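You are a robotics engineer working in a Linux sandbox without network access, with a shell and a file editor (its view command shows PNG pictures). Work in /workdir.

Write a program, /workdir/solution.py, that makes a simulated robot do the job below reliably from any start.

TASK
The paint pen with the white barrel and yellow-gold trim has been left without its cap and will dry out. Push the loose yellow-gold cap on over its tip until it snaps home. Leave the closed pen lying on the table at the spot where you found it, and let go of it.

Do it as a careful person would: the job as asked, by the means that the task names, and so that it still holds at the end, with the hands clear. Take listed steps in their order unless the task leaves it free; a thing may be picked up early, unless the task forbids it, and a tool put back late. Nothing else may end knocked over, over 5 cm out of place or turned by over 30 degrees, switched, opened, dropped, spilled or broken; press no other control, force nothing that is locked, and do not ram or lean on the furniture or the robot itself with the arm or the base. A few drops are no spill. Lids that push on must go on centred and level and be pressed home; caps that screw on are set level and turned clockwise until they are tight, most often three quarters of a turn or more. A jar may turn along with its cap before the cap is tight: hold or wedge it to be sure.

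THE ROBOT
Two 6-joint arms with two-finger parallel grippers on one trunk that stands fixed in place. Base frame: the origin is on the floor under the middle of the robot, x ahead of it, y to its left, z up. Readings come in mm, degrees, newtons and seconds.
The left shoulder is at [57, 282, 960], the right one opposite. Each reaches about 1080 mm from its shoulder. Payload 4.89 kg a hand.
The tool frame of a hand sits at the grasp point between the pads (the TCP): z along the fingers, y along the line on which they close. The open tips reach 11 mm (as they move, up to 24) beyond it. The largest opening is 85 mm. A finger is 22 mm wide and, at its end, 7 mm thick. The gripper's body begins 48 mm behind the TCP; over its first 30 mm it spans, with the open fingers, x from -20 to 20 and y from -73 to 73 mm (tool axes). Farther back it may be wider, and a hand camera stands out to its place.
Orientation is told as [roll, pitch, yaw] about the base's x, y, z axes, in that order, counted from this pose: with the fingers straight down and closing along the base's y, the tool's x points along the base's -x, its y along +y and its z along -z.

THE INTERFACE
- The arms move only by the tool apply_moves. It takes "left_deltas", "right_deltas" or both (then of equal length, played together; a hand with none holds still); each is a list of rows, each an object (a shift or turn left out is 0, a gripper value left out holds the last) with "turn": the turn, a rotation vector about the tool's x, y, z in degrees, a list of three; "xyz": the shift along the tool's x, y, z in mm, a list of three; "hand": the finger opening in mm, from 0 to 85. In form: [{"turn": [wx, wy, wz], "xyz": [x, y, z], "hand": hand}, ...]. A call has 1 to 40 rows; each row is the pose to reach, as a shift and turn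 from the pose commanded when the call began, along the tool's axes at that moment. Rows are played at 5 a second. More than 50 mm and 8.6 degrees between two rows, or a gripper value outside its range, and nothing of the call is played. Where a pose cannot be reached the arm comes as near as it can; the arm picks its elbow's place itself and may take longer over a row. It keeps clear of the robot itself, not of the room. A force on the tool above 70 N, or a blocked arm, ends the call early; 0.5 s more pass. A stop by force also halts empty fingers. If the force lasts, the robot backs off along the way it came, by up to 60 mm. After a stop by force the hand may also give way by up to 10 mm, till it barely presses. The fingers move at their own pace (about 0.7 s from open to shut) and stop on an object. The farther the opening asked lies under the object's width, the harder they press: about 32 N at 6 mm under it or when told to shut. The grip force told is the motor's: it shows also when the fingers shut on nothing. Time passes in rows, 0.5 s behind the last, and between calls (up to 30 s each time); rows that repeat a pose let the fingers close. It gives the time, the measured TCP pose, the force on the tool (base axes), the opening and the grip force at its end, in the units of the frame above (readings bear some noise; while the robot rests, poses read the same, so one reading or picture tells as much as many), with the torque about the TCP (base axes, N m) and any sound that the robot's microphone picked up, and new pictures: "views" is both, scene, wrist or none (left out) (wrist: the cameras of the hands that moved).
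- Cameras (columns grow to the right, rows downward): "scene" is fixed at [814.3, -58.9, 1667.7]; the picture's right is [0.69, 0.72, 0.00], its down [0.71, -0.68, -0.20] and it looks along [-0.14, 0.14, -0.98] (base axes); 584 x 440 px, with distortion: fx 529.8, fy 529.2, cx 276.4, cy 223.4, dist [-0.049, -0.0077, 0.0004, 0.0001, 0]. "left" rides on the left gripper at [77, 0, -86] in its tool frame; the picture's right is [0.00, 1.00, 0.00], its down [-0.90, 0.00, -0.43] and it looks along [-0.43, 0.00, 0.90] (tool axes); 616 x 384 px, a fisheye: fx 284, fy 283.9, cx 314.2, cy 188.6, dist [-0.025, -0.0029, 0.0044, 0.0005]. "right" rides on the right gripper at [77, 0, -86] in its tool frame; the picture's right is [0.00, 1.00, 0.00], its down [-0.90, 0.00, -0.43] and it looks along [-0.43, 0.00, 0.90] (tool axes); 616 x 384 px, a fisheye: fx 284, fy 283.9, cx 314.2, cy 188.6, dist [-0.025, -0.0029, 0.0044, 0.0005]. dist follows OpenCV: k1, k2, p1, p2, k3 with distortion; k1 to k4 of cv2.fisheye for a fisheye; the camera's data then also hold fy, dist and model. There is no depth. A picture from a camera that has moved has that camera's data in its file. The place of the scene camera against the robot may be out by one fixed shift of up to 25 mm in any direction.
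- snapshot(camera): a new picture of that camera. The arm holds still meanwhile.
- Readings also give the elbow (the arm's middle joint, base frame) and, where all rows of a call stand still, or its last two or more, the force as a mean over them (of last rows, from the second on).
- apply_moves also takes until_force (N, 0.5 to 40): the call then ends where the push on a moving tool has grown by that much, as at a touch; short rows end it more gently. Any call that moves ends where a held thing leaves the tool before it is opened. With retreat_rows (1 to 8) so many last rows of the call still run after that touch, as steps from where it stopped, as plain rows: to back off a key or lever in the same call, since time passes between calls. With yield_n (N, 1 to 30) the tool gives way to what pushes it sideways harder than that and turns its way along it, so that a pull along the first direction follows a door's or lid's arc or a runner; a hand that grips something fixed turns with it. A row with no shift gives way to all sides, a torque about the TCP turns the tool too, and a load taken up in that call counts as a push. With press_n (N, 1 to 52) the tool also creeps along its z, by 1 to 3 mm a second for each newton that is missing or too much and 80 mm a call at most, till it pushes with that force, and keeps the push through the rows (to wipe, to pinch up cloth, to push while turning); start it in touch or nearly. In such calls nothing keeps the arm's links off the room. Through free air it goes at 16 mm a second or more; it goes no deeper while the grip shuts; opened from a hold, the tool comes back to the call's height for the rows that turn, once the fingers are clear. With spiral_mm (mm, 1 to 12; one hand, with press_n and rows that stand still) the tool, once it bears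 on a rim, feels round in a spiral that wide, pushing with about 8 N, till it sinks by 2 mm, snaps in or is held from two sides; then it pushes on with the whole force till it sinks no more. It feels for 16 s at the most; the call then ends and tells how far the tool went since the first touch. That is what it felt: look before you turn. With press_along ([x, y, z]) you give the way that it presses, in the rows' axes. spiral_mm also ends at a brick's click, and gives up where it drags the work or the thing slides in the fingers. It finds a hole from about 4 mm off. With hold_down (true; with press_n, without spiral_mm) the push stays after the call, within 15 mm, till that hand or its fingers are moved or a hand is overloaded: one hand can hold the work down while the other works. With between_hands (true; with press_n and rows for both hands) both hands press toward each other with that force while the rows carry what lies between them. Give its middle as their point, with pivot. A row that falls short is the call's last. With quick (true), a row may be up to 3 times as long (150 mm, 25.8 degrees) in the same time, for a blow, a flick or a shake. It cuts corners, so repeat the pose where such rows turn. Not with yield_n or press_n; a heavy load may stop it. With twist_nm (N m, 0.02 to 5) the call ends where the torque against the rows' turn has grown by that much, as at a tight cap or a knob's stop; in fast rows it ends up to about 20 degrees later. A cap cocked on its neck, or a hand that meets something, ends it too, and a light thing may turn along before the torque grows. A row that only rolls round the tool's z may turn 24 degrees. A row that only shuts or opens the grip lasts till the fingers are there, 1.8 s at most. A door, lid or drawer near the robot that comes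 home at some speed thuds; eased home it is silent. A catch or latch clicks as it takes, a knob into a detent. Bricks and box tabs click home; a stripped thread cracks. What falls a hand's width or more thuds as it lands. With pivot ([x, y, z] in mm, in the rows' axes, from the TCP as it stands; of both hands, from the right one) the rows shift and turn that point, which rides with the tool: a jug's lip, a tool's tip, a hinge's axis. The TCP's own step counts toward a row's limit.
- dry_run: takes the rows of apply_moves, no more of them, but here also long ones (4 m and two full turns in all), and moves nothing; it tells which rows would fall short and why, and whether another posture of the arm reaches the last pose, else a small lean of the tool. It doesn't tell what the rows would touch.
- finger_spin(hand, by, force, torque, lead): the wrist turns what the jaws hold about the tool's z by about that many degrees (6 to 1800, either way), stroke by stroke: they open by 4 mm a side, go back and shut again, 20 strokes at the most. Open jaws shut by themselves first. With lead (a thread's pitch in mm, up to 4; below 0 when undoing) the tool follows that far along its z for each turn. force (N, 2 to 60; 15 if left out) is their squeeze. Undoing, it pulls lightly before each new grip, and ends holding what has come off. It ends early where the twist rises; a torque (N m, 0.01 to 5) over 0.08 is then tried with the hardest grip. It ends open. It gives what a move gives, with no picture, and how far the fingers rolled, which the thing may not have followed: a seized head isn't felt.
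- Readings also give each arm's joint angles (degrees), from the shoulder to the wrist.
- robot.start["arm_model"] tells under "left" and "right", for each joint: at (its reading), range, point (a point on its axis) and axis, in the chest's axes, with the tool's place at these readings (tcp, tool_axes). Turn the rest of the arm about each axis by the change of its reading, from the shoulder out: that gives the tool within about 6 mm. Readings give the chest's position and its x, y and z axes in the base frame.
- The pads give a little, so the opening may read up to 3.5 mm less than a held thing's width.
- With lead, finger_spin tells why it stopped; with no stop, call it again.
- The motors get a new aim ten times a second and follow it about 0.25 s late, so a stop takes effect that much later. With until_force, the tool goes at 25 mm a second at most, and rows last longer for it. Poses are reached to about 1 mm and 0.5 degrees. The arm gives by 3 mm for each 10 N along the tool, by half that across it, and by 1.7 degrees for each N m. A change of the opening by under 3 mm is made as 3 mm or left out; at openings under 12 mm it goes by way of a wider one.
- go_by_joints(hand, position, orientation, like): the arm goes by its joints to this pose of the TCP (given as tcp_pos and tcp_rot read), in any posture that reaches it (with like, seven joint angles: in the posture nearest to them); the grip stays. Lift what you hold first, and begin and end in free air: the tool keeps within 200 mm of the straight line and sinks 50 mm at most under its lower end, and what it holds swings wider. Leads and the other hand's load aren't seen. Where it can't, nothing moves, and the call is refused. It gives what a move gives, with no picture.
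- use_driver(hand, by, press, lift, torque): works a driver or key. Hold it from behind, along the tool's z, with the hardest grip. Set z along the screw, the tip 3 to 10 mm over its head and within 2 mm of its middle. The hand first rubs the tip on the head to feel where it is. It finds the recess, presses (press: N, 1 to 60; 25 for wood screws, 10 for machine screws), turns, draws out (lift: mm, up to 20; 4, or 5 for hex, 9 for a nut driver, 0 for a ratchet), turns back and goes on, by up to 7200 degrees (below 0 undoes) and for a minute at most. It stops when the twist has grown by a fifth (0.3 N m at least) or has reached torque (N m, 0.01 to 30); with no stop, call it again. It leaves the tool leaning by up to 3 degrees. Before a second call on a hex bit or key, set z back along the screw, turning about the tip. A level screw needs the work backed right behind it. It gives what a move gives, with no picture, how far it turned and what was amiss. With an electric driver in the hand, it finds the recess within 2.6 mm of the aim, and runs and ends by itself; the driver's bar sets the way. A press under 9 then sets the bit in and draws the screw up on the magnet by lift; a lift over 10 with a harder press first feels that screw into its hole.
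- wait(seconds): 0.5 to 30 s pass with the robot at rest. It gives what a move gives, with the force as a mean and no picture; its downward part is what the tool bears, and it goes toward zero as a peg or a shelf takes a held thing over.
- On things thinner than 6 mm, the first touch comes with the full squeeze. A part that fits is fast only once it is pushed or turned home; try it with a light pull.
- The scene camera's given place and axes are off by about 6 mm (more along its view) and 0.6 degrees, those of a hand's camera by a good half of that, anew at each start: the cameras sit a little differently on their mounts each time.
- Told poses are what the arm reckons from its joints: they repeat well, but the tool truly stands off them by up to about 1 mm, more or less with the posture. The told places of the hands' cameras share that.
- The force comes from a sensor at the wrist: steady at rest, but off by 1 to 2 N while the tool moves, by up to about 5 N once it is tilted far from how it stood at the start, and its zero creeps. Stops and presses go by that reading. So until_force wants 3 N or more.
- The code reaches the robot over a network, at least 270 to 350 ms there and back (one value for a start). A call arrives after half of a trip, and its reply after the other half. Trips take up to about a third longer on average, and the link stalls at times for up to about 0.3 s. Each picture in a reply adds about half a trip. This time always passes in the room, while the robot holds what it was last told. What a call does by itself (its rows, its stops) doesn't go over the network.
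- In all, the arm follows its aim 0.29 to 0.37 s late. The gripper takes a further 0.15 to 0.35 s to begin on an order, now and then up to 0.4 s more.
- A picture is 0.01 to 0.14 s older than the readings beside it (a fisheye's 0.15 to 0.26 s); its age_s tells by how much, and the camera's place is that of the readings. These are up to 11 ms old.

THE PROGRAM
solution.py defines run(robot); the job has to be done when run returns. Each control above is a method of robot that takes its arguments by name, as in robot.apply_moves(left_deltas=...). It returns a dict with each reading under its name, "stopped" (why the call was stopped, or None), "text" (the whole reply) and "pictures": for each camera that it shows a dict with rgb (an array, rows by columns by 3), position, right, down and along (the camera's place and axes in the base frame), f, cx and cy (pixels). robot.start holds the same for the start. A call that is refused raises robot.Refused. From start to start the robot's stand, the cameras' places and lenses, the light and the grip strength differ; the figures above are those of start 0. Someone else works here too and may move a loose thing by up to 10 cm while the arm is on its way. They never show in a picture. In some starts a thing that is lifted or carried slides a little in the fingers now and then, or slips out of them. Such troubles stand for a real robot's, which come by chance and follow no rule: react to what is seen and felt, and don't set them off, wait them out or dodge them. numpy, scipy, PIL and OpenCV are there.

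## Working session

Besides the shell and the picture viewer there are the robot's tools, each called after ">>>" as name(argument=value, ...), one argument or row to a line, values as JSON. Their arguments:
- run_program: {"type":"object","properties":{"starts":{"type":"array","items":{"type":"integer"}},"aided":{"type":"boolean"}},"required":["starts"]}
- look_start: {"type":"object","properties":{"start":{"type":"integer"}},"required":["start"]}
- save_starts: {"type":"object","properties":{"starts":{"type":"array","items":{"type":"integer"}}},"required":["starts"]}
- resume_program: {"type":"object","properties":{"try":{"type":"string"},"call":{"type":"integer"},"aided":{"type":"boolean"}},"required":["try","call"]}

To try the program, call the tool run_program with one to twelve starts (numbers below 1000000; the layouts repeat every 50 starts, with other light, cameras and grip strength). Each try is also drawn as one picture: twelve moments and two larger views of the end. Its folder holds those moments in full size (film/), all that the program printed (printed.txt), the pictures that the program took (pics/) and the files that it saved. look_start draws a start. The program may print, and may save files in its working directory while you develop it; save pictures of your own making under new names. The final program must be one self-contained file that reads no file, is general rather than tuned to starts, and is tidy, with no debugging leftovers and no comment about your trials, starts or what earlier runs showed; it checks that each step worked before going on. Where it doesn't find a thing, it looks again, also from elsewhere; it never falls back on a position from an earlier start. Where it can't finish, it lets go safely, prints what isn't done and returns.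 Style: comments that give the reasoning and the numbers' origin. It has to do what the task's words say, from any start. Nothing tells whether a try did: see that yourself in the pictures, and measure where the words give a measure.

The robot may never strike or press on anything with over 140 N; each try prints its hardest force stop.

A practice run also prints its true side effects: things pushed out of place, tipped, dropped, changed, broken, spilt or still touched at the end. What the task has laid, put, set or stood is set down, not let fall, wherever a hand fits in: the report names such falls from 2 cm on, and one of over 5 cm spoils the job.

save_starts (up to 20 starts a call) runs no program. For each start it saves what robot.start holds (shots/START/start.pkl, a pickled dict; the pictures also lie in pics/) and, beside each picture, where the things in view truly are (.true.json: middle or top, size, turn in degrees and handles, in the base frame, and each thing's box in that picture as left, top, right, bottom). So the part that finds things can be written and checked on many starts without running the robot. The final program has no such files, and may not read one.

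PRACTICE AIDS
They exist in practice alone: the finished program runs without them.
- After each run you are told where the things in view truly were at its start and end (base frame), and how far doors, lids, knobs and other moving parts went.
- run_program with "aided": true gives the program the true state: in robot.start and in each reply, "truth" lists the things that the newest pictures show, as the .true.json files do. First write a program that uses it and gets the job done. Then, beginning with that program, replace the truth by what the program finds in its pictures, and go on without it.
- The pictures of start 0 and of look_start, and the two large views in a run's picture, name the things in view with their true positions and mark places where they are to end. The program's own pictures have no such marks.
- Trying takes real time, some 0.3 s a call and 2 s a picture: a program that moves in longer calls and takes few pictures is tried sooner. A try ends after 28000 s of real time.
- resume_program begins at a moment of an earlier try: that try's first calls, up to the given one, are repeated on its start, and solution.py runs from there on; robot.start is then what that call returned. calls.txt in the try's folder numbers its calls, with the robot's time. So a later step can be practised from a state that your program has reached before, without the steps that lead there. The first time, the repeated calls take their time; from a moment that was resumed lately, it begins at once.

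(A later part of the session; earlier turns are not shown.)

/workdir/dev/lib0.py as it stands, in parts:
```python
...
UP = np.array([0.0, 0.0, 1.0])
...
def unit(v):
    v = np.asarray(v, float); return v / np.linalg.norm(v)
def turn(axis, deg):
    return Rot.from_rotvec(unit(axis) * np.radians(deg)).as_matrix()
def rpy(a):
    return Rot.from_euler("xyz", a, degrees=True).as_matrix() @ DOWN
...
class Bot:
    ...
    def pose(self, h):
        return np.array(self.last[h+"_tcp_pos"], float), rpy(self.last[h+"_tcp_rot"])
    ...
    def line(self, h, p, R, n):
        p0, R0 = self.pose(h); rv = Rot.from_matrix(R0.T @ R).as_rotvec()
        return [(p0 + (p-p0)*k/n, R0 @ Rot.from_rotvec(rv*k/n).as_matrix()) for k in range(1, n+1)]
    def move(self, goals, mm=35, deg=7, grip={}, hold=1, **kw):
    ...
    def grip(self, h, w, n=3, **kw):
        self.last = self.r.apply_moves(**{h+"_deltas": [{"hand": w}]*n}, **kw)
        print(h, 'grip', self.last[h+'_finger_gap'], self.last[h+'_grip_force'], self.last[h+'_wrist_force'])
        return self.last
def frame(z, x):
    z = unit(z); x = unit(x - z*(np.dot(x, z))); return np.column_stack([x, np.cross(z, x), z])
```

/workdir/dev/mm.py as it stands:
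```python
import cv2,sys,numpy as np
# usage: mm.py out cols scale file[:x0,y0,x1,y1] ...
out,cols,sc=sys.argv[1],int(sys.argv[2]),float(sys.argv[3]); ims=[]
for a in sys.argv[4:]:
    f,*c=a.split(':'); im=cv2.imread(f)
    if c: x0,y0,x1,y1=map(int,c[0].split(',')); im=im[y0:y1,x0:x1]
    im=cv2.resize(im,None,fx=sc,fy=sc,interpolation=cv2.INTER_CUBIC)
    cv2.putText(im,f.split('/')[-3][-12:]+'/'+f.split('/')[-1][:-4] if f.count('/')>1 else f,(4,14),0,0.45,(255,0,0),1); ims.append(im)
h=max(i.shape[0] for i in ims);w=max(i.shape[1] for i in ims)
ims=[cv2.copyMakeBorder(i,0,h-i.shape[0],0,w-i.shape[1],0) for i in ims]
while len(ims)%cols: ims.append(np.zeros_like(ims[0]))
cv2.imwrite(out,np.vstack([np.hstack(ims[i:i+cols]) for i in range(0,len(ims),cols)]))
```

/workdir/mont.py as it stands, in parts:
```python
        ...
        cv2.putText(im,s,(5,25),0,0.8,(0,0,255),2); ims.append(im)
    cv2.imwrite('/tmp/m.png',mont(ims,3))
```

```bash
cd /workdir/dev; cat > cam0.py <<'E'
import numpy as np, cv2, json
def load(path):
    c=json.load(open(path+'.json')); c={k:(np.array(v) if isinstance(v,list) else v) for k,v in c.items()}
    c['rgb']=cv2.imread(path+'.png')[...,::-1].copy(); return c
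def project(c,P):
    d=np.asarray(P,float)-c['position']; x,y,z=d@c['right'],d@c['down'],d@c['along']; k=c['dist']
    if c['model']=='fisheye':
        r=np.hypot(x,y)+1e-9; t=np.arctan2(r,z); s=t*(1+k[0]*t**2+k[1]*t**4+k[2]*t**6+k[3]*t**8)/r; x,y=x*s,y*s
    else:
        x,y=x/z,y/z; r=x*x+y*y; s=1+k[0]*r+k[1]*r*r+k[4]*r**3
        x,y=x*s+2*k[2]*x*y+k[3]*(r+2*x*x),y*s+k[2]*(r+2*y*y)+2*k[3]*x*y
    return np.stack([c['f']*x+c['cx'],c['fy']*y+c['cy']],-1)
def ortho(c,o,u,v,nu,nv,s):
    a,b=np.meshgrid(np.arange(nu)*s,np.arange(nv)*s)
    uv=project(c,np.array(o)+a[...,None]*np.array(u)+b[...,None]*np.array(v)).astype('f4')
    return cv2.remap(c['rgb'],uv[...,0],uv[...,1],cv2.INTER_CUBIC)
E
cat > t3.py <<'E'
from cam0 import *
c=load('../runs/003_start0/pics/001_left')
im=ortho(c,[856,84,766.5],[0,1,0],[1,0,0],1600,400,.1)[...,::-1].copy()
for k in range(0,160,10): cv2.line(im,(k*10,0),(k*10,40),(255,0,0)); cv2.putText(im,str(84+k),(k*10,60),0,.5,(255,0,0))
cv2.imwrite('/tmp/m.png',im)
E
python3 t3.py
cat > e2.py <<'E'
def hand_R(axis_world, axis_tool, roll):
    ref = unit(-UP - axis_world*(-UP@axis_world))
    ref = turn(axis_world, roll)@ref
    return frame(axis_world, ref)@frame(axis_tool, UP).T
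def truth(r): return {t['name']: t for t in r['truth']}
def run(robot):
    b = Bot(robot)
    T = truth(robot.start)
    pen = np.array(T['paint pen']['centre']); cap = np.array(T['pen cap']['centre'])
    RL = rpy([0,0,-91]); RR = rpy([0,-25,0])
    r = b.move({'left': (pen + [0,0,110], RL), 'right': (cap + [0,0,18] - 80*RR[:,2], RR)}, views='both', grip={'left':40,'right':40})
    T = truth(r)
    pen = np.array(T['paint pen']['centre']); cap = np.array(T['pen cap']['centre'])
    pen[2] = 766.5; cap[2]=777.5
    gl = pen + [0,-5,0]; gr = cap + [0,0,7]
    r = b.move({'left': (gl + [0,0,50], RL), 'right': (gr - 45*RR[:,2], RR)}, views='wrist')
    r = b.move({'left': (gl + [0,0,18.5], RL), 'right': (gr - 14*RR[:,2], RR)}, mm=10, views='wrist')
    pl,RL = b.pose('left'); pr,RR = b.pose('right')
    tip_t = RL.T@(pen + 63*np.array([0.017,1,0]) - pl); ax_t = RL.T@np.array([0.017,1,0])
    mouth_t = RR.T@(cap - [0,0,17.5] - pr); cax_t = RR.T@(-UP)
    print(tip_t, ax_t, mouth_t, cax_t)
    b.grip('left', 0); b.grip('right', 0)
    r = b.move({'left': (pl + [0,40,80], RL), 'right': (pr + [0,0,80], RR)}, mm=15, views='wrist')
    print(r['truth'])
    az = np.radians(-120); a = np.array([np.cos(az), np.sin(az), 0]); M = np.array([860,0,860.])
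    RL = hand_R(a, ax_t, 55); RR = hand_R(-a, cax_t, -20)
    r = b.move({'right': (M + a*60 - RR@mouth_t, RR)}, mm=20, deg=6)
    r = b.move({'left': (M - RL@tip_t, RL)}, mm=20, deg=6, views='both')
    print(r['truth'])
    r = b.move({'right': (M + a*8 - RR@mouth_t, RR)}, mm=10, views='both')
    print(r['text'], r['truth'])
E
cat lib0.py e2.py > ../solution.py
```

```text
(no output)
```

>>> run_program(
  starts=[0],
  aided=true,
)

```text
start 0: the program ran to its end; ended at 30 s after 9 calls; force stops 0; side effects: gold marker was pushed out of place; gold marker is still touched; gold marker/cap is still touched; picture: runs/004_start0/film.png
truly, at the start (base frame, mm): paint pen middle [871.0, 113.0, 766.0], turned -1.0 degrees; pen cap middle [880.0, -99.0, 777.0], turned -90.0 degrees
truly, at the end (base frame, mm): paint pen middle [891.0, 55.0, 859.0], turned -31.0 degrees; pen cap middle [847.0, -21.0, 860.0], turned 150.0 degrees; brayer roller middle [1050.0, -15.0, 775.0], turned to 0.3 degrees (shut 0.0, open 360.0); brayer middle [1045.0, -81.0, 771.0], turned 86.0 degrees; gear stamp middle [1165.0, -5.0, 773.0], turned -86.0 degrees; clock stamp middle [1160.0, -80.0, 773.0], turned -97.0 degrees; canvas panel middle [1090.0, -270.0, 762.0], turned -90.0 degrees; sepia ink pad lid middle [1274.0, -35.0, 776.0], turned to -0.0 degrees (shut 0.0, open 170.0); sepia ink pad middle [1277.0, -35.0, 767.0], turned -90.0 degrees; craft mat middle [1203.0, 360.0, 760.0], its own corners [[1000.0, 612.0, 760.0], [1000.0, 108.0, 760.0], [1406.0, 108.0, 760.0], [1406.0, 612.0, 760.0]], 100% lying open
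truly, parts that move: brayer roller turns from 0 (shut) to 360 (open) degrees: 0.3 at the start, 0.3 to 0.3 on the way, 0.3 at the end; sepia ink pad lid turns from 0 (shut) to 170 (open) degrees: -0 at the start, -0 to -0 on the way, -0 at the end
 16.0 32.0 [6.8, 58.3, 0.0, 83.5, 200.9, 50.5, 137.9] None
time_s: 30.0
left_tcp_pos: [880.8, 66.5, 869.5]
left_tcp_rot: [-55.1, 0.1, 59.5]
left_wrist_force: [0.1, 3.8, 2.3]
left_ft_torque: [-0.14, 0.32, -0.38]
left_finger_gap: 12.5
left_grip_force: 31.7
left_joint angles: [10.2, 54.8, 0.0, 80.2, 188.3, 73.4, 78.1]
left_elbow: [400.1, 352.2, 1205.0]
right_tcp_pos: [835.8, -37.7, 865.4]
right_tcp_rot: [40.0, 58.8, -84.9]
right_wrist_force: [1.0, 0.7, 1.9]
right_ft_torque: [-0.2, 0.18, 0.02]
right_finger_gap: 16.0
right_grip_force: 32.0
right_joint angles: [6.8, 58.3, 0.0, 83.5, 200.9, 50.5, 137.9]
right_elbow: [418.0, -370.0, 1182.9]
right joints allow a turn about the tool's z of: [30.0, -310.0]
chest position: [-0.1, 0.1, 959.9]
chest axes: [[1.0, 0.0, 0.0], [0.0, 1.0, 0.0], [0.0, 0.0, 1.0]] [{'name': 'paint pen', 'centre': [891.0, 55.0, 859.0], 'size': [13.0, 13.0, 126.0], 'yaw': -31.0, 'tilt': 90, 'foot_top_z': [850.0, 868.0]}, {'name': 'pen cap', 'centre': [847.0, -21.0, 860.0], 'size': [16.0, 14.0, 35.0], 'yaw': 150.0, 'tilt': 90, 'foot_top_z': [851.0, 869.0]}, {'name': 'brayer roller', 'centre': [1050.0, -15.0, 775.0], 'moves': 'turns', 'axis': [-1.0, 0.07, 0.0], 'pivot': [1050.0, -15.0, 775.0], 'now': 0.3, 'shut_open': [0.0, 360.0]}, {'name': 'brayer', 'centre': [1045.0, -81.0, 771.0], 'size': [137.0, 76.0, 22.0], 'yaw': 86.0, 'tilt': 0, 'foot_top_z': [760.0, 782.0]}, {'name': 'gear stamp', 'centre': [1165.0, -5.0, 773.0], 'size': [50.0, 50.0, 27.0], 'yaw': -86.0, 'tilt': 0, 'foot_top_z': [760.0, 787.0]}, {'name': 'clock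 stamp', 'centre': [1160.0, -80.0, 773.0], 'size': [56.0, 56.0, 27.0], 'yaw': -97.0, 'tilt': 0, 'foot_top_z': [760.0, 787.0]}, {'name': 'canvas panel', 'centre': [1090.0, -270.0, 762.0], 'size': [150.0, 150.0, 4.0], 'yaw': -90.0, 'tilt': 0, 'foot_top_z': [760.0, 764.0]}, {'name': 'sepia ink pad lid', 'centre': [1274.0, -35.0, 776.0], 'handles': [[1235.0, -35.0, 774.0]], 'moves': 'turns', 'axis': [0.0, 1.0, 0.0], 'pivot': [1313.0, -35.0, 769.0], 'now': -0.0, 'shut_open': [0.0, 170.0]}, {'name': 'sepia ink pad', 'centre': [1277.0, -35.0, 767.0], 'size': [94.0, 76.0, 14.0], 'yaw': -90.0, 'tilt': 0, 'foot_top_z': [760.0, 774.0]}, {'name': 'craft mat', 'centre': [1203.0, 360.0, 760.0], 'corners': [[1406.0, 108.0, 760.0], [1406.0, 612.0, 760.0], [1000.0, 612.0, 760.0], [1000.0, 108.0, 760.0]], 'top_z': 760.0, 'own_corners': [[1000.0, 612.0, 760.0], [1000.0, 108.0, 760.0], [1406.0, 108.0, 760.0], [1406.0, 612.0, 760.0]], 'lies_open': 1.0}]
```

View /tmp/m.png

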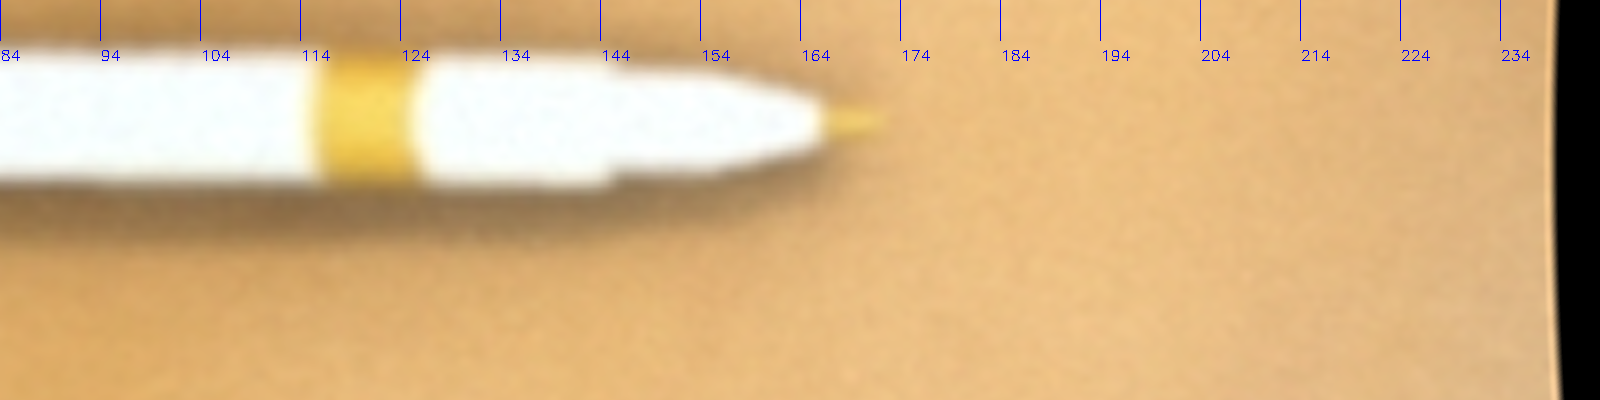

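```bash
cd /workdir/runs/004_start0; cut -c1-420 printed.txt | head -24; cat calls.txt; ls pics | grep png; cd pics; python3 /workdir/dev/mm.py /tmp/m.png 3 1 002_left.png 003_left.png 006_left.png 002_right.png 003_right.png 006_right.png 009_left.png 009_right.png 009_scene.png
```

```text
left err [ 0.3  0.7 -0.1] 0.36 F [-0.1, 0.6, 0.8] gap 40.5 0.1 [11.8, 60.3, 0.0, 37.3, 97.3, 89.9, -79.1] None
right err [-0.1  0.1  0.3] 0.15 F [0.1, -2.4, 0.6] gap 40.0 0.0 [15.0, 47.8, 0.0, 72.7, 144.7, 96.3, 13.5] None
left err [-0.5 -0.2  0.3] 0.28 F [0.3, 0.9, 0.9] gap 40.5 0.1 [12.2, 62.6, 0.0, 41.6, 104.5, 90.0, -79.0] None
right err [-0.2 -0.2 -0.3] 0.15 F [-0.2, -2.3, 0.7] gap 40.0 0.1 [14.6, 52.7, 0.0, 70.5, 147.3, 96.1, 13.2] None
left err [ 0.5  0.2 -0.7] 0.28 F [0.3, 0.3, 0.5] gap 40.5 0.0 [12.2, 64.6, 0.0, 42.7, 107.5, 90.0, -79.1] None
right err [ 0.7  0.  -0.2] 0.34 F [-0.2, -2.7, 0.4] gap 40.0 0.0 [14.3, 56.4, 0.0, 67.9, 148.8, 95.8, 13.1] None
[67.79708846 -0.91114972 17.79692792] [ 1.00013670e+00 -3.94612422e-03 -1.37746280e-05] [11.04874028 -0.17780984 35.69220814] [ 0.42577929 -0.00473764  0.90481465]
left grip 12.5 32.1 [0.5, 1.0, 1.8]
right grip 16.0 31.8 [0.0, -2.5, 0.7]
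left err [ 0.6 -0.6  0. ] 0.0 F [-0.8, 0.9, -0.3] gap 12.5 31.5 [9.6, 58.1, 0.0, 43.4, 101.7, 90.0, -81.7] None
right err [ 0.2  0.2 -0.1] 0.1 F [-0.3, -1.8, -0.5] gap 16.0 31.5 [14.3, 50.5, 0.0, 66.2, 141.2, 95.8, 13.1] None
[{'name': 'paint pen', 'centre': [872.0, 152.0, 846.0], 'size': [13.0, 13.0, 126.0], 'yaw': -1.0, 'tilt': 90, 'foot_top_z': [838.0, 853.0]}, {'name': 'pen cap', 'centre': [880.0, -98.0, 857.0], 'size': [16.0, 14.0, 35.0], 'yaw': -90.0, 'tilt': 0, 'foot_top_z': [840.0, 875.0]}, {'name': 'brayer', 'centre': [1045.0, -81.0, 771.0], 'size': [137.0, 76.0, 22.0], 'yaw': 86.0, 'tilt': 0, 'foot_top_z': [760.0, 782.0]}, {'nam
right err [-0.   0.2  0.1] 0.41 F [1.1, 0.8, 2.6] gap 16.0 31.3 [3.0, 54.6, 0.0, 92.0, 203.4, 47.5, 135.0] None
left err [-0.2  0.2  0. ] 0.48 F [-0.2, 3.6, 2.4] gap 12.5 31.6 [10.2, 54.8, 0.0, 80.2, 188.3, 73.4, 78.1] None
[{'name': 'paint pen', 'centre': [891.0, 55.0, 859.0], 'size': [13.0, 13.0, 126.0], 'yaw': -31.0, 'tilt': 90, 'foot_top_z': [850.0, 868.0]}, {'name': 'pen cap', 'centre': [821.0, -67.0, 859.0], 'size': [16.0, 14.0, 35.0], 'yaw': 150.0, 'tilt': 90, 'foot_top_z': [850.0, 869.0]}, {'name': 'brayer roller', 'centre': [1050.0, -15.0, 775.0], 'moves': 'turns', 'axis': [-1.0, 0.07, 0.0], 'pivot': [1050.0, -15.0, 775.0], 'no
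right err [-0.2  0.4  0.5] 0.29 F [1.0, 0.7, 1.9] gap 16.0 32.0 [6.8, 58.3, 0.0, 83.5, 200.9, 50.5, 137.9] None
time_s: 30.0
left_tcp_pos: [880.8, 66.5, 869.5]
left_tcp_rot: [-55.1, 0.1, 59.5]
left_wrist_force: [0.1, 3.8, 2.3]
left_ft_torque: [-0.14, 0.32, -0.38]
left_finger_gap: 12.5
left_grip_force: 31.7
left_joint angles: [10.2, 54.8, 0.0, 80.2, 188.3, 73.4, 78.1]
1 3.8 s apply_moves
2 5.9 s apply_moves
3 8.2 s apply_moves
4 10.7 s apply_moves
5 12.6 s apply_moves
6 15.0 s apply_moves
7 20.9 s apply_moves
8 27.3 s apply_moves
9 30.0 s apply_moves
000_left.png
000_right.png
000_scene.png
001_left.png
001_right.png
001_scene.png
002_left.png
002_right.png
003_left.png
003_right.png
007_left.png
007_right.png
010_left.png
010_scene.png
011_right.png
011_scene.png[ WARN:0@0.022] global loadsave.cpp:275 findDecoder imread_('006_left.png'): can't open/read file: check file path/integrity
Traceback (most recent call last):
  File "/workdir/dev/mm.py", line 7, in <module>
    im=cv2.resize(im,None,fx=sc,fy=sc,interpolation=cv2.INTER_CUBIC)
cv2.error: OpenCV(4.12.0) /io/opencv/modules/imgproc/src/resize.cpp:4208: error: (-215:Assertion failed) !ssize.empty() in function 'resize'
```

View /tmp/m.png

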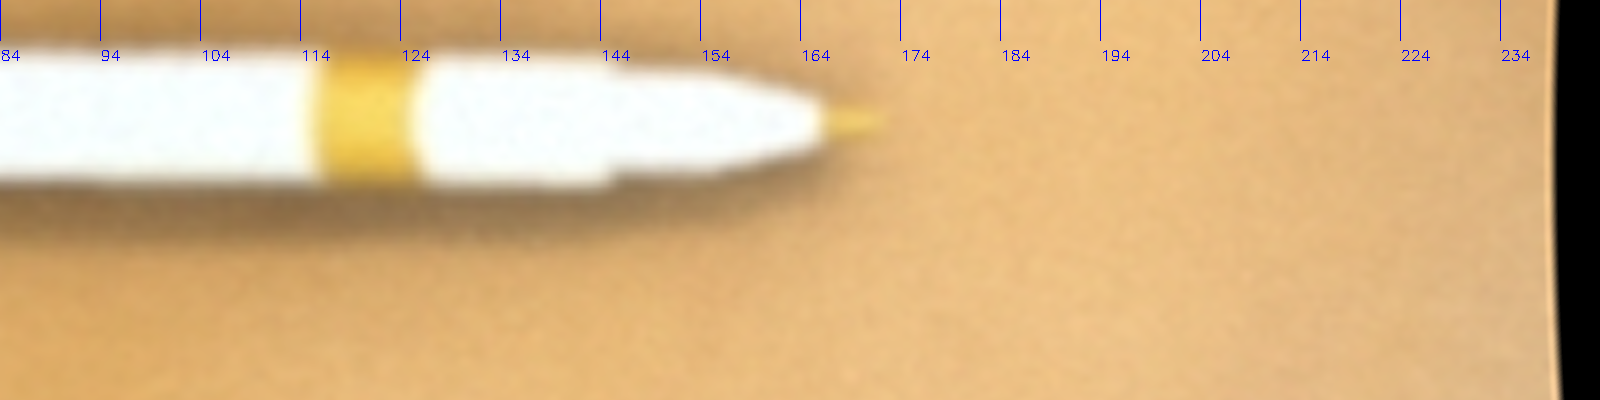

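```bash
cd /workdir/runs/004_start0/pics; python3 /workdir/dev/mm.py /tmp/m.png 3 1 002_left.png 003_left.png 007_left.png 002_right.png 003_right.png 007_right.png 010_left.png 011_right.png 011_scene.png
```

```text
(no output)
```

View /tmp/m.png

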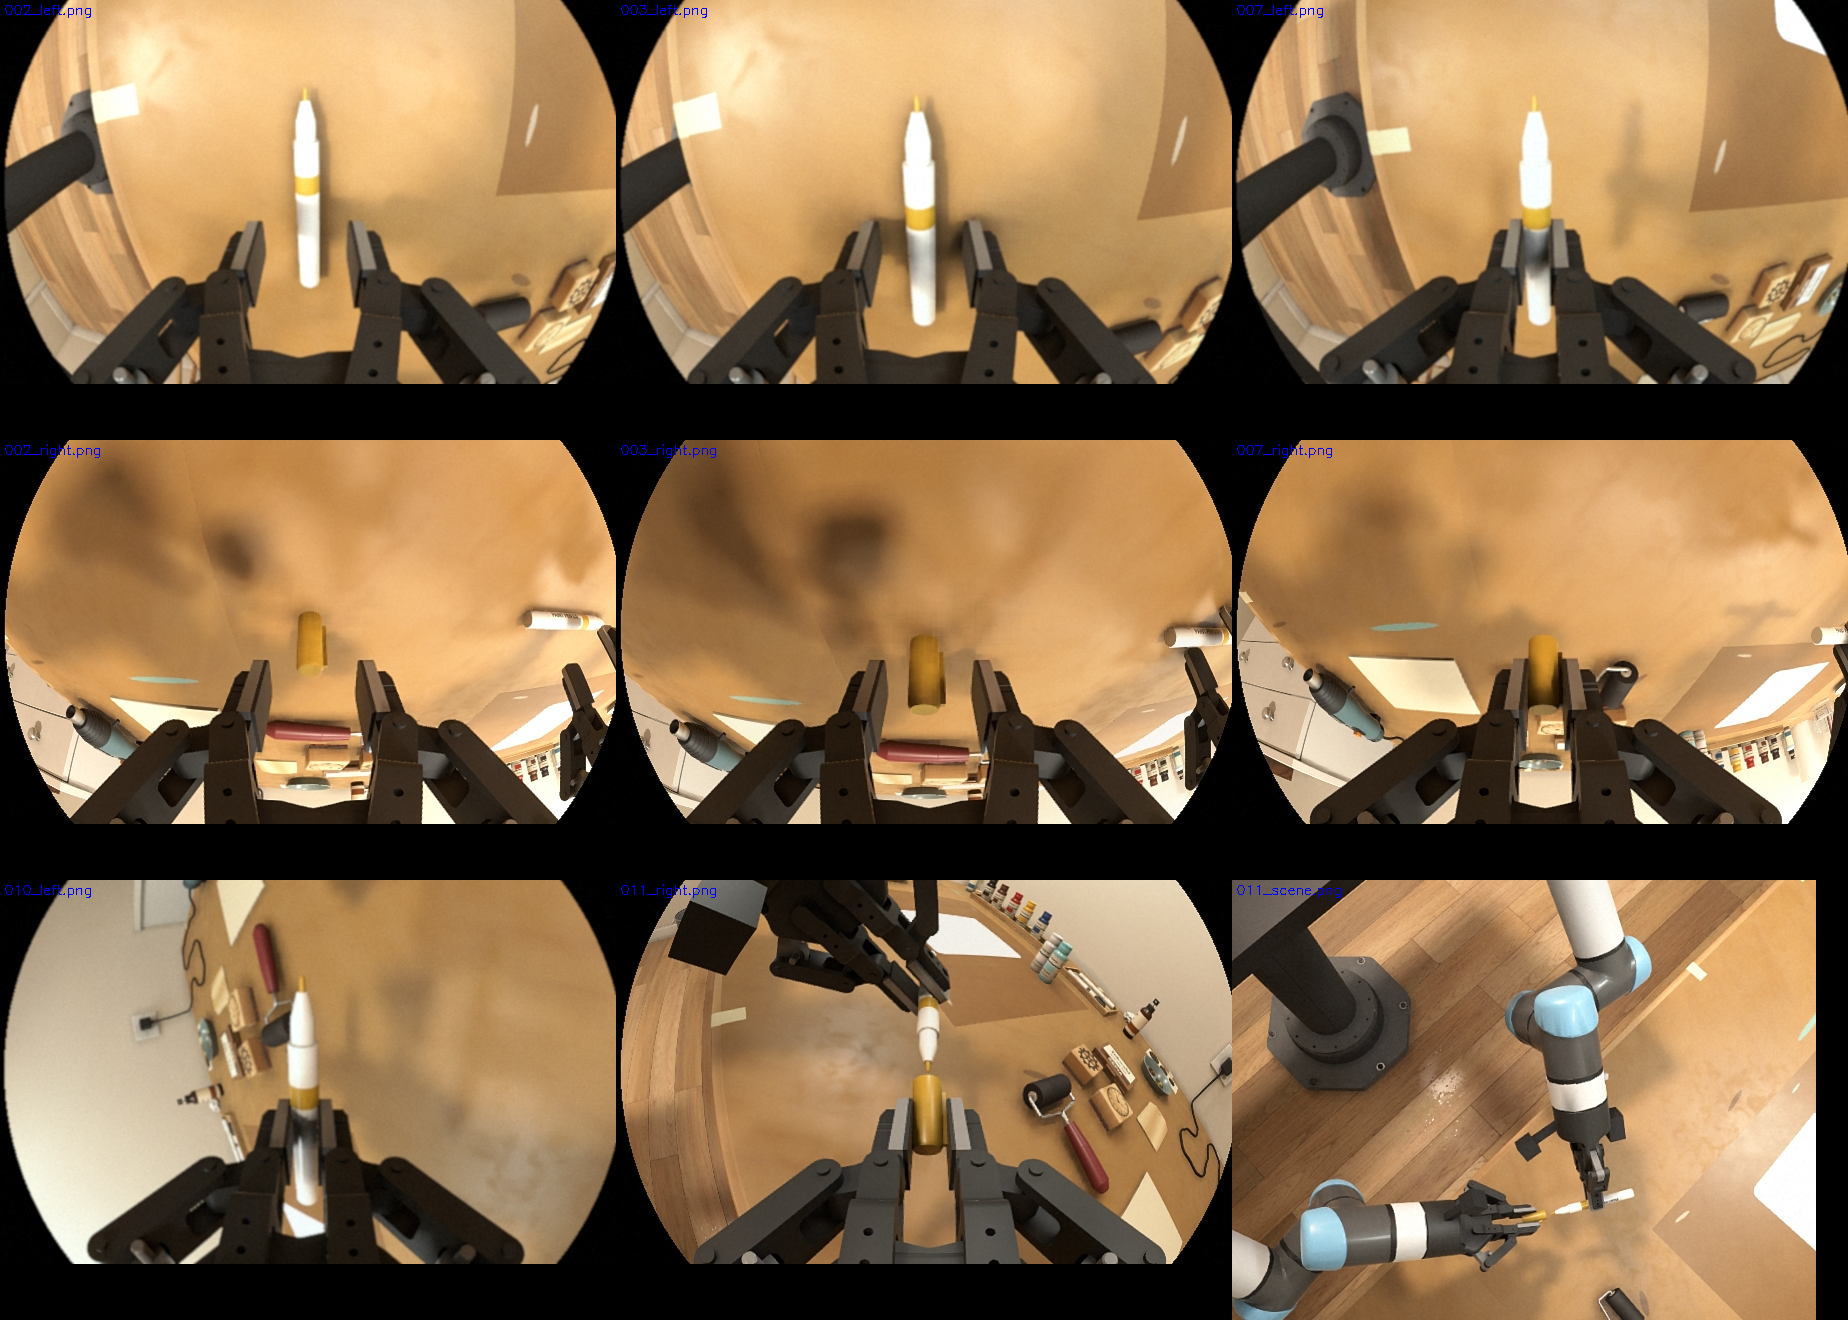

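```bash
cd /workdir/dev; cat > e3.py <<'E'
def short(r):
    return ' | '.join(l for l in r['text'].split('\n') if not any(k in l for k in ('joint','elbow','chest')))
def tr(r): return [(t['name'],t['centre'],t['yaw'],t['tilt']) for t in r.get('truth',[]) if 'pen' in t['name']]
def run(robot):
    b = Bot(robot)
    az = np.radians(-120); a = np.array([np.cos(az), np.sin(az), 0])
    p0, R0 = b.pose('right')
    robot.snapshot(camera='left')
    for d in (14, 22, 26, 29, 32, 34, 36, 38, 40, 42, 44, 46):
        p, R = b.pose('right')
        step = 14 if d == 14 else d - prev
        prev = d
        row = {'xyz': (R.T@(-a*step)).tolist()}
        b.last = r = robot.apply_moves(right_deltas=[row]*3, left_deltas=[{}]*3, views='wrist' if d in (22,34,46) else 'none')
        print(d, round((p0-b.pose('right')[0])@a,1), 'Fa', round(np.dot(r['right_wrist_force'],a),1), round(np.dot(r['left_wrist_force'],a),1), short(r), tr(r))
E
cat lib0.py e3.py > ../solution.py
```

```text
(no output)
```

>>> resume_program(
  try="004_start0",
  call=9,
  aided=true,
)

```text
start 0: the program ran to its end; ended at 51 s after 13 calls; force stops 0; side effects: gold marker was pushed out of place; gold marker is still touched; gold marker/cap is still touched; picture: runs/005_start0/film.png
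truly, at the start (base frame, mm): paint pen middle [871.0, 113.0, 766.0], turned -1.0 degrees; pen cap middle [880.0, -99.0, 777.0], turned -90.0 degrees
truly, at the end (base frame, mm): paint pen middle [894.0, 61.0, 859.0], turned -29.0 degrees; pen cap middle [868.0, 14.0, 859.0], turned 150.0 degrees; brayer roller middle [1050.0, -15.0, 775.0], turned to 0.3 degrees (shut 0.0, open 360.0); brayer middle [1045.0, -81.0, 771.0], turned 86.0 degrees; gear stamp middle [1165.0, -5.0, 773.0], turned -86.0 degrees; clock stamp middle [1160.0, -80.0, 773.0], turned -97.0 degrees; canvas panel middle [1090.0, -270.0, 762.0], turned -90.0 degrees; sepia ink pad lid middle [1274.0, -35.0, 776.0], turned to -0.0 degrees (shut 0.0, open 170.0); sepia ink pad middle [1277.0, -35.0, 767.0], turned -90.0 degrees; craft mat middle [1203.0, 360.0, 760.0], its own corners [[1000.0, 612.0, 760.0], [1000.0, 108.0, 760.0], [1406.0, 108.0, 760.0], [1406.0, 612.0, 760.0]], 100% lying open; journal page middle [1199.0, 368.0, 761.0], its own corners [[1070.0, 459.0, 761.0], [1081.0, 277.0, 761.0], [1323.0, 286.0, 761.0], [1320.0, 469.0, 761.0]], 100% lying open
truly, parts that move: brayer roller turns from 0 (shut) to 360 (open) degrees: 0.3 at the start, 0.3 to 0.3 on the way, 0.3 at the end; sepia ink pad lid turns from 0 (shut) to 170 (open) degrees: -0 at the start, -0 to -0 on the way, -0 at the end
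, 859.0], -30.0, 90), ('pen cap', [865.0, 10.0, 859.0], 150.0, 90)]
40 36.9 Fa 7.1 -10.5 time_s: 45.5 | left_tcp_pos: [882.2, 69.7, 869.9] | left_tcp_rot: [-55.0, -0.3, 60.0] | left_wrist_force: [2.6, 10.6, 2.4] | left_mean force: [2.42, 10.47, 2.58] | left_ft_torque: [0.03, 0.26, -0.22] | left_finger_gap: 12.5 | left_grip_force: 31.5 | right_tcp_pos: [854.7, -6.1, 864.4] | right_tcp_rot: [39.8, 58.7, -84.8] | right_wrist_force: [-2.3, -6.9, 2.5] | right_mean force: [-2.18, -6.68, 2.17] | right_ft_torque: [-0.24, 0.2, -0.02] | right_finger_gap: 16.0 | right_grip_force: 31.8 [('paint pen', [892.0, 59.0, 859.0], -30.0, 90), ('pen cap', [866.0, 11.0, 859.0], 150.0, 90)]
42 38.2 Fa 9.4 -12.5 time_s: 47.1 | left_tcp_pos: [882.5, 70.7, 870.3] | left_tcp_rot: [-55.0, -0.3, 60.0] | left_wrist_force: [3.4, 12.5, 3.1] | left_mean force: [3.37, 12.52, 2.99] | left_ft_torque: [0.06, 0.3, -0.2] | left_finger_gap: 12.5 | left_grip_force: 31.7 | right_tcp_pos: [855.4, -5.0, 864.7] | right_tcp_rot: [39.7, 58.7, -84.9] | right_wrist_force: [-3.4, -8.9, 1.8] | right_mean force: [-3.32, -8.81, 1.81] | right_ft_torque: [-0.25, 0.18, -0.1] | right_finger_gap: 16.0 | right_grip_force: 32.0 [('paint pen', [893.0, 59.0, 859.0], -30.0, 90), ('pen cap', [866.0, 12.0, 859.0], 150.0, 90)]
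44 39.3 Fa 11.6 -14.4 time_s: 48.7 | left_tcp_pos: [882.9, 71.5, 869.9] | left_tcp_rot: [-55.0, -0.4, 60.2] | left_wrist_force: [4.8, 13.9, 2.6] | left_mean force: [4.76, 13.98, 2.87] | left_ft_torque: [0.1, 0.26, -0.12] | left_finger_gap: 12.5 | left_grip_force: 31.7 | right_tcp_pos: [856.1, -4.1, 864.5] | right_tcp_rot: [39.8, 58.7, -84.9] | right_wrist_force: [-4.4, -10.8, 2.2] | right_mean force: [-4.58, -10.76, 2.09] | right_ft_torque: [-0.25, 0.2, 0.0] | right_finger_gap: 16.0 | right_grip_force: 31.7 [('paint pen', [893.0, 60.0, 859.0], -29.0, 90), ('pen cap', [867.0, 13.0, 859.0], 150.0, 90)]
46 40.7 Fa 14.3 -16.9 time_s: 50.3 | left_tcp_pos: [883.8, 72.5, 870.5] | left_tcp_rot: [-55.0, -0.5, 60.4] | left_wrist_force: [6.7, 15.7, 3.0] | left_mean force: [6.89, 15.68, 3.27] | left_ft_torque: [0.1, 0.19, -0.05] | left_finger_gap: 12.5 | left_grip_force: 32.3 | right_tcp_pos: [857.0, -3.0, 865.1] | right_tcp_rot: [39.7, 58.6, -84.9] | right_wrist_force: [-7.1, -12.4, 1.1] | right_mean force: [-7.22, -12.3, 1.05] | right_ft_torque: [-0.22, 0.15, -0.06] | right_finger_gap: 16.0 | right_grip_force: 32.6 [('paint pen', [894.0, 61.0, 859.0], -29.0, 90), ('pen cap', [868.0, 14.0, 859.0], 150.0, 90)]
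```

```bash
cd /workdir/runs/005_start0; sed -E 's/left_tcp_rot[^|]*\|//; s/(left|right)_(mean force|ft_torque|finger_gap|grip_force|tcp_rot)[^|(]*//g; s/\| *\|/|/g' printed.txt | cut -c1-330; ls pics | grep png
```

```text
14 13.9 Fa -0.8 -3.0 time_s: 32.3 | left_tcp_pos: [881.0, 66.5, 869.7] |  left_wrist_force: [-0.1, 3.5, 2.2] | | | right_tcp_pos: [842.5, -25.6, 865.2] | right_wrist_force: [1.0, 0.3, 2.2] | | ('paint pen', [891.0, 55.0, 859.0], -31.0, 90), ('pen cap', [853.0, -9.0, 860.0], 150.0, 90)]
22 21.7 Fa -1.2 -3.2 time_s: 33.9 | left_tcp_pos: [880.9, 66.3, 869.8] |  left_wrist_force: [-0.1, 3.7, 2.4] | | | right_tcp_pos: [846.2, -18.7, 865.3] | right_wrist_force: [0.7, 1.0, 1.9] | | ('paint pen', [891.0, 55.0, 859.0], -31.0, 90), ('pen cap', [857.0, -2.0, 860.0], 150.0, 90)]
26 25.5 Fa 0.4 -4.1 time_s: 35.7 | left_tcp_pos: [880.6, 66.8, 869.9] |  left_wrist_force: [-1.3, 5.5, 3.2] | | | right_tcp_pos: [848.6, -15.7, 865.2] | right_wrist_force: [2.1, -1.7, 1.6] | | ('paint pen', [891.0, 56.0, 859.0], -31.0, 90), ('pen cap', [859.0, 1.0, 859.0], 150.0, 90)]
29 29.1 Fa -0.6 -3.5 time_s: 37.3 | left_tcp_pos: [880.5, 66.6, 869.9] |  left_wrist_force: [-1.5, 4.9, 3.0] | | | right_tcp_pos: [850.4, -12.6, 864.8] | right_wrist_force: [2.8, -0.9, 1.2] | | ('paint pen', [890.0, 55.0, 859.0], -31.0, 90), ('pen cap', [861.0, 4.0, 859.0], 150.0, 90)]
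32 31.6 Fa -0.3 -3.5 time_s: 38.9 | left_tcp_pos: [880.5, 66.7, 869.9] |  left_wrist_force: [-1.8, 5.1, 2.9] | | | right_tcp_pos: [851.5, -10.4, 865.0] | right_wrist_force: [2.5, -1.1, 1.7] | | ('paint pen', [890.0, 55.0, 859.0], -31.0, 90), ('pen cap', [862.0, 6.0, 859.0], 150.0, 90)]
34 33.5 Fa 0.0 -4.1 time_s: 40.5 | left_tcp_pos: [880.4, 67.0, 870.0] |  left_wrist_force: [-1.6, 5.7, 2.6] | | | right_tcp_pos: [852.5, -8.8, 864.8] | right_wrist_force: [2.2, -1.3, 1.6] | | ('paint pen', [891.0, 56.0, 859.0], -31.0, 90), ('pen cap', [863.0, 8.0, 859.0], 150.0, 90)]
36 34.7 Fa 2.7 -6.2 time_s: 42.3 | left_tcp_pos: [880.9, 67.9, 869.8] |  left_wrist_force: [-0.4, 7.4, 2.6] | | | right_tcp_pos: [853.1, -7.7, 864.7] | right_wrist_force: [1.1, -3.7, 1.8] | | ('paint pen', [891.0, 57.0, 859.0], -31.0, 90), ('pen cap', [864.0, 9.0, 859.0], 150.0, 90)]
38 35.9 Fa 4.7 -8.2 time_s: 43.9 | left_tcp_pos: [881.5, 69.0, 869.7] |  left_wrist_force: [0.5, 9.2, 2.4] | | | right_tcp_pos: [854.0, -6.8, 864.3] | right_wrist_force: [-0.1, -5.4, 2.4] | | ('paint pen', [892.0, 58.0, 859.0], -30.0, 90), ('pen cap', [865.0, 10.0, 859.0], 150.0, 90)]
40 36.9 Fa 7.1 -10.5 time_s: 45.5 | left_tcp_pos: [882.2, 69.7, 869.9] |  left_wrist_force: [2.6, 10.6, 2.4] | | | right_tcp_pos: [854.7, -6.1, 864.4] | right_wrist_force: [-2.3, -6.9, 2.5] | | ('paint pen', [892.0, 59.0, 859.0], -30.0, 90), ('pen cap', [866.0, 11.0, 859.0], 150.0, 90)]
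42 38.2 Fa 9.4 -12.5 time_s: 47.1 | left_tcp_pos: [882.5, 70.7, 870.3] |  left_wrist_force: [3.4, 12.5, 3.1] | | | right_tcp_pos: [855.4, -5.0, 864.7] | right_wrist_force: [-3.4, -8.9, 1.8] | | ('paint pen', [893.0, 59.0, 859.0], -30.0, 90), ('pen cap', [866.0, 12.0, 859.0], 150.0, 90)]
44 39.3 Fa 11.6 -14.4 time_s: 48.7 | left_tcp_pos: [882.9, 71.5, 869.9] |  left_wrist_force: [4.8, 13.9, 2.6] | | | right_tcp_pos: [856.1, -4.1, 864.5] | right_wrist_force: [-4.4, -10.8, 2.2] | | ('paint pen', [893.0, 60.0, 859.0], -29.0, 90), ('pen cap', [867.0, 13.0, 859.0], 150.0, 90)]
46 40.7 Fa 14.3 -16.9 time_s: 50.3 | left_tcp_pos: [883.8, 72.5, 870.5] |  left_wrist_force: [6.7, 15.7, 3.0] | | | right_tcp_pos: [857.0, -3.0, 865.1] | right_wrist_force: [-7.1, -12.4, 1.1] | | ('paint pen', [894.0, 61.0, 859.0], -29.0, 90), ('pen cap', [868.0, 14.0, 859.0], 150.0, 90)]
014_right.png
014_scene.png
015_left.png
017_left.png
017_right.png
022_left.png
022_right.png
030_left.png
030_right.png
```

```bash
cd /workdir/dev; cat >> lib0.py <<'E'
def tr(r): return [(t['name'][-3:],t['centre'],t['yaw'],t['tilt']) for t in r.get('truth',[]) if 'pen' in t['name']]
def extra(r):
    return [l for l in r['text'].split('\n') if not any(k in l for k in ('joint','elbow','chest','tcp_','wrist_force','mean force','ft_torque','finger_gap','grip_force','time_s'))]
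E
cat > e4.py <<'E'
def run(robot):
    b = Bot(robot)
    az = np.radians(-120); a = np.array([np.cos(az), np.sin(az), 0])
    def show(r): print(round((b.pose('left')[0]-b.pose('right')[0])@-a,1), 'Fa', round(np.dot(r['right_wrist_force'],a),1), round(np.dot(r['left_wrist_force'],a),1), r['right_finger_gap'], r['left_finger_gap'], extra(r), tr(r), r['stopped'])
    for d in range(12):
        p, R = b.pose('right')
        row = {'xyz': (R.T@(-a*2)).tolist()}
        b.last = r = robot.apply_moves(right_deltas=[row]*3, left_deltas=[{}]*3, views='none')
        show(r)
        if extra(r): print(list(r.keys())); break
    b.last = r = robot.apply_moves(right_deltas=[{}], left_deltas=[{}], views='wrist'); show(r)
    for d in range(9):
        p, R = b.pose('right')
        row = {'xyz': (R.T@(a*4)).tolist()}
        b.last = r = robot.apply_moves(right_deltas=[row]*3, left_deltas=[{}]*3, views='none')
        show(r)
    b.last = r = robot.apply_moves(right_deltas=[{}], left_deltas=[{}], views='wrist'); show(r)
E
cat lib0.py e4.py > ../solution.py; cat ../runs/005_start0/calls.txt | tail -3
```

```text
20 47.1 s apply_moves
21 48.7 s apply_moves
22 50.3 s apply_moves
```

>>> resume_program(
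  try="005_start0",
  call=22,
  aided=true,
)

```text
start 0: the program ran to its end; ended at 71 s after 13 calls; force stops 0; side effects: gold marker was pushed out of place; gold marker is still touched; gold marker/cap is still touched; picture: runs/006_start0/film.png
truly, at the start (base frame, mm): paint pen middle [871.0, 113.0, 766.0], turned -1.0 degrees; pen cap middle [880.0, -99.0, 777.0], turned -90.0 degrees
truly, at the end (base frame, mm): paint pen middle [891.0, 55.0, 859.0], turned -30.0 degrees; pen cap middle [853.0, -9.0, 860.0], turned 150.0 degrees; brayer roller middle [1050.0, -15.0, 775.0], turned to 0.3 degrees (shut 0.0, open 360.0); brayer middle [1045.0, -81.0, 771.0], turned 86.0 degrees; gear stamp middle [1165.0, -5.0, 773.0], turned -86.0 degrees; clock stamp middle [1160.0, -80.0, 773.0], turned -97.0 degrees; canvas panel middle [1090.0, -270.0, 762.0], turned -90.0 degrees; sepia ink pad lid middle [1274.0, -35.0, 776.0], turned to -0.0 degrees (shut 0.0, open 170.0); sepia ink pad middle [1277.0, -35.0, 767.0], turned -90.0 degrees; craft mat middle [1203.0, 360.0, 760.0], its own corners [[1000.0, 612.0, 760.0], [1000.0, 108.0, 760.0], [1406.0, 108.0, 760.0], [1406.0, 612.0, 760.0]], 100% lying open
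truly, parts that move: brayer roller turns from 0 (shut) to 360 (open) degrees: 0.3 at the start, 0.3 to 0.3 on the way, 0.3 at the end; sepia ink pad lid turns from 0 (shut) to 170 (open) degrees: -0 at the start, -0 to -0 on the way, -0 at the end
78.9 Fa 16.0 -19.4 16.0 12.5 [] [('pen', [895.0, 62.0, 859.0], -29.0, 91), ('cap', [868.0, 14.0, 859.0], 150.0, 90)] None
77.6 Fa 17.8 -20.5 16.0 12.5 ['heard: snap'] [('pen', [895.0, 63.0, 859.0], -29.0, 91), ('cap', [869.0, 16.0, 859.0], 150.0, 90)] None
['stopped', 'text', 'time_s', 'left_tcp_pos', 'left_tcp_rot', 'left_wrist_force', 'left_mean force', 'left_ft_torque', 'left_finger_gap', 'left_grip_force', 'left_joint angles', 'left_elbow', 'right_tcp_pos', 'right_tcp_rot', 'right_wrist_force', 'right_mean force', 'right_ft_torque', 'right_finger_gap', 'right_grip_force', 'right_joint angles', 'right_elbow', "left joints allow a turn about the tool's z of", "right joints allow a turn about the tool's z of", 'chest position', 'chest axes', 'heard', 'truth', 'pictures']
77.5 Fa 17.9 -20.5 16.0 12.5 [] [('pen', [895.0, 63.0, 859.0], -29.0, 91), ('cap', [869.0, 16.0, 859.0], 150.0, 90)] None
77.9 Fa 12.3 -17.0 16.0 12.5 [] [('pen', [894.0, 61.0, 859.0], -29.0, 90), ('cap', [868.0, 14.0, 859.0], 150.0, 90)] None
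78.0 Fa 7.9 -11.9 16.0 12.5 [] [('pen', [893.0, 59.0, 859.0], -30.0, 90), ('cap', [867.0, 12.0, 859.0], 150.0, 90)] None
78.2 Fa 2.9 -6.9 16.0 12.5 [] [('pen', [891.0, 57.0, 859.0], -30.0, 90), ('cap', [865.0, 10.0, 859.0], 150.0, 90)] None
78.1 Fa -2.3 -2.0 16.0 12.5 [] [('pen', [890.0, 55.0, 859.0], -31.0, 90), ('cap', [864.0, 8.0, 859.0], 150.0, 90)] None
78.4 Fa -6.6 2.8 16.0 12.5 [] [('pen', [889.0, 53.0, 859.0], -31.0, 90), ('cap', [863.0, 7.0, 859.0], 150.0, 90)] None
78.3 Fa -12.2 8.1 16.0 12.5 [] [('pen', [888.0, 51.0, 859.0], -31.0, 90), ('cap', [861.0, 5.0, 859.0], 150.0, 90)] None
78.4 Fa -16.6 12.9 16.0 12.5 [] [('pen', [887.0, 49.0, 858.0], -32.0, 90), ('cap', [860.0, 3.0, 859.0], 149.0, 90)] None
94.9 Fa -1.9 -2.4 16.0 12.5 ['heard: pop'] [('pen', [891.0, 55.0, 859.0], -30.0, 90), ('cap', [855.0, -5.0, 859.0], 150.0, 90)] None
99.1 Fa -1.6 -2.4 16.0 12.5 [] [('pen', [891.0, 55.0, 859.0], -30.0, 90), ('cap', [853.0, -9.0, 860.0], 150.0, 90)] None
99.1 Fa -1.5 -2.6 16.0 12.5 [] [('pen', [891.0, 55.0, 859.0], -30.0, 90), ('cap', [853.0, -9.0, 860.0], 150.0, 90)] None
```

```bash
cd /workdir/dev; cat > t4.py <<'E'
from cam0 import *; from lib0 import *
c=load('../runs/005_start0/pics/014_scene'); c=load('../runs/004_start0/pics/011_scene')
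r=load('../runs/006_start0/pics/'+sorted(f for f in __import__('os').listdir('../runs/006_start0/pics') if f.endswith('right.png'))[0][:-4])
l=load('../runs/006_start0/pics/'+sorted(f for f in __import__('os').listdir('../runs/006_start0/pics') if f.endswith('left.png'))[-1][:-4])
p,R=np.array([880.8, 66.5, 869.5]),rpy([-55.1, 0.1, 59.5])
im=ortho(c,p+R@[-160,0,-330],R[:,0],R[:,2],800,1000,.4)[...,::-1].copy()
for k in range(-160,160,20): cv2.line(im,(int((k+160)/.4),0),(int((k+160)/.4),1000),(255,0,0) if k else (0,0,255)); cv2.putText(im,str(k),(int((k+160)/.4),15),0,.4,(255,0,0))
for k in range(-320,60,20): cv2.line(im,(0,int((k+330)/.4)),(800,int((k+330)/.4)),(255,0,0) if k else (0,0,255)); cv2.putText(im,str(k),(0,int((k+330)/.4)),0,.4,(255,0,0))
p,R=np.array([835.8, -37.7, 865.4]),rpy([40.0, 58.8, -84.9])
im2=ortho(c,p+R@[0,-160,-330],R[:,1],R[:,2],800,1000,.4)[...,::-1].copy()
for k in range(-160,160,20): cv2.line(im2,(int((k+160)/.4),0),(int((k+160)/.4),1000),(255,0,0) if k else (0,0,255))
for k in range(-320,60,20): cv2.line(im2,(0,int((k+330)/.4)),(800,int((k+330)/.4)),(255,0,0) if k else (0,0,255))
cv2.imwrite('/tmp/m.png',np.hstack([(255*(im/255)**.6).astype('u1'),(255*(im2/255)**.6).astype('u1')]))
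E
python3 t4.py; cd ../runs/006_start0/pics; ls *.png; python3 /workdir/dev/mm.py /tmp/m2.png 2 1.4 $(ls *.png | grep -v scene | tail -4)
```

```text
032_left.png
032_right.png
036_left.png
036_right.png
049_left.png
049_right.png
```

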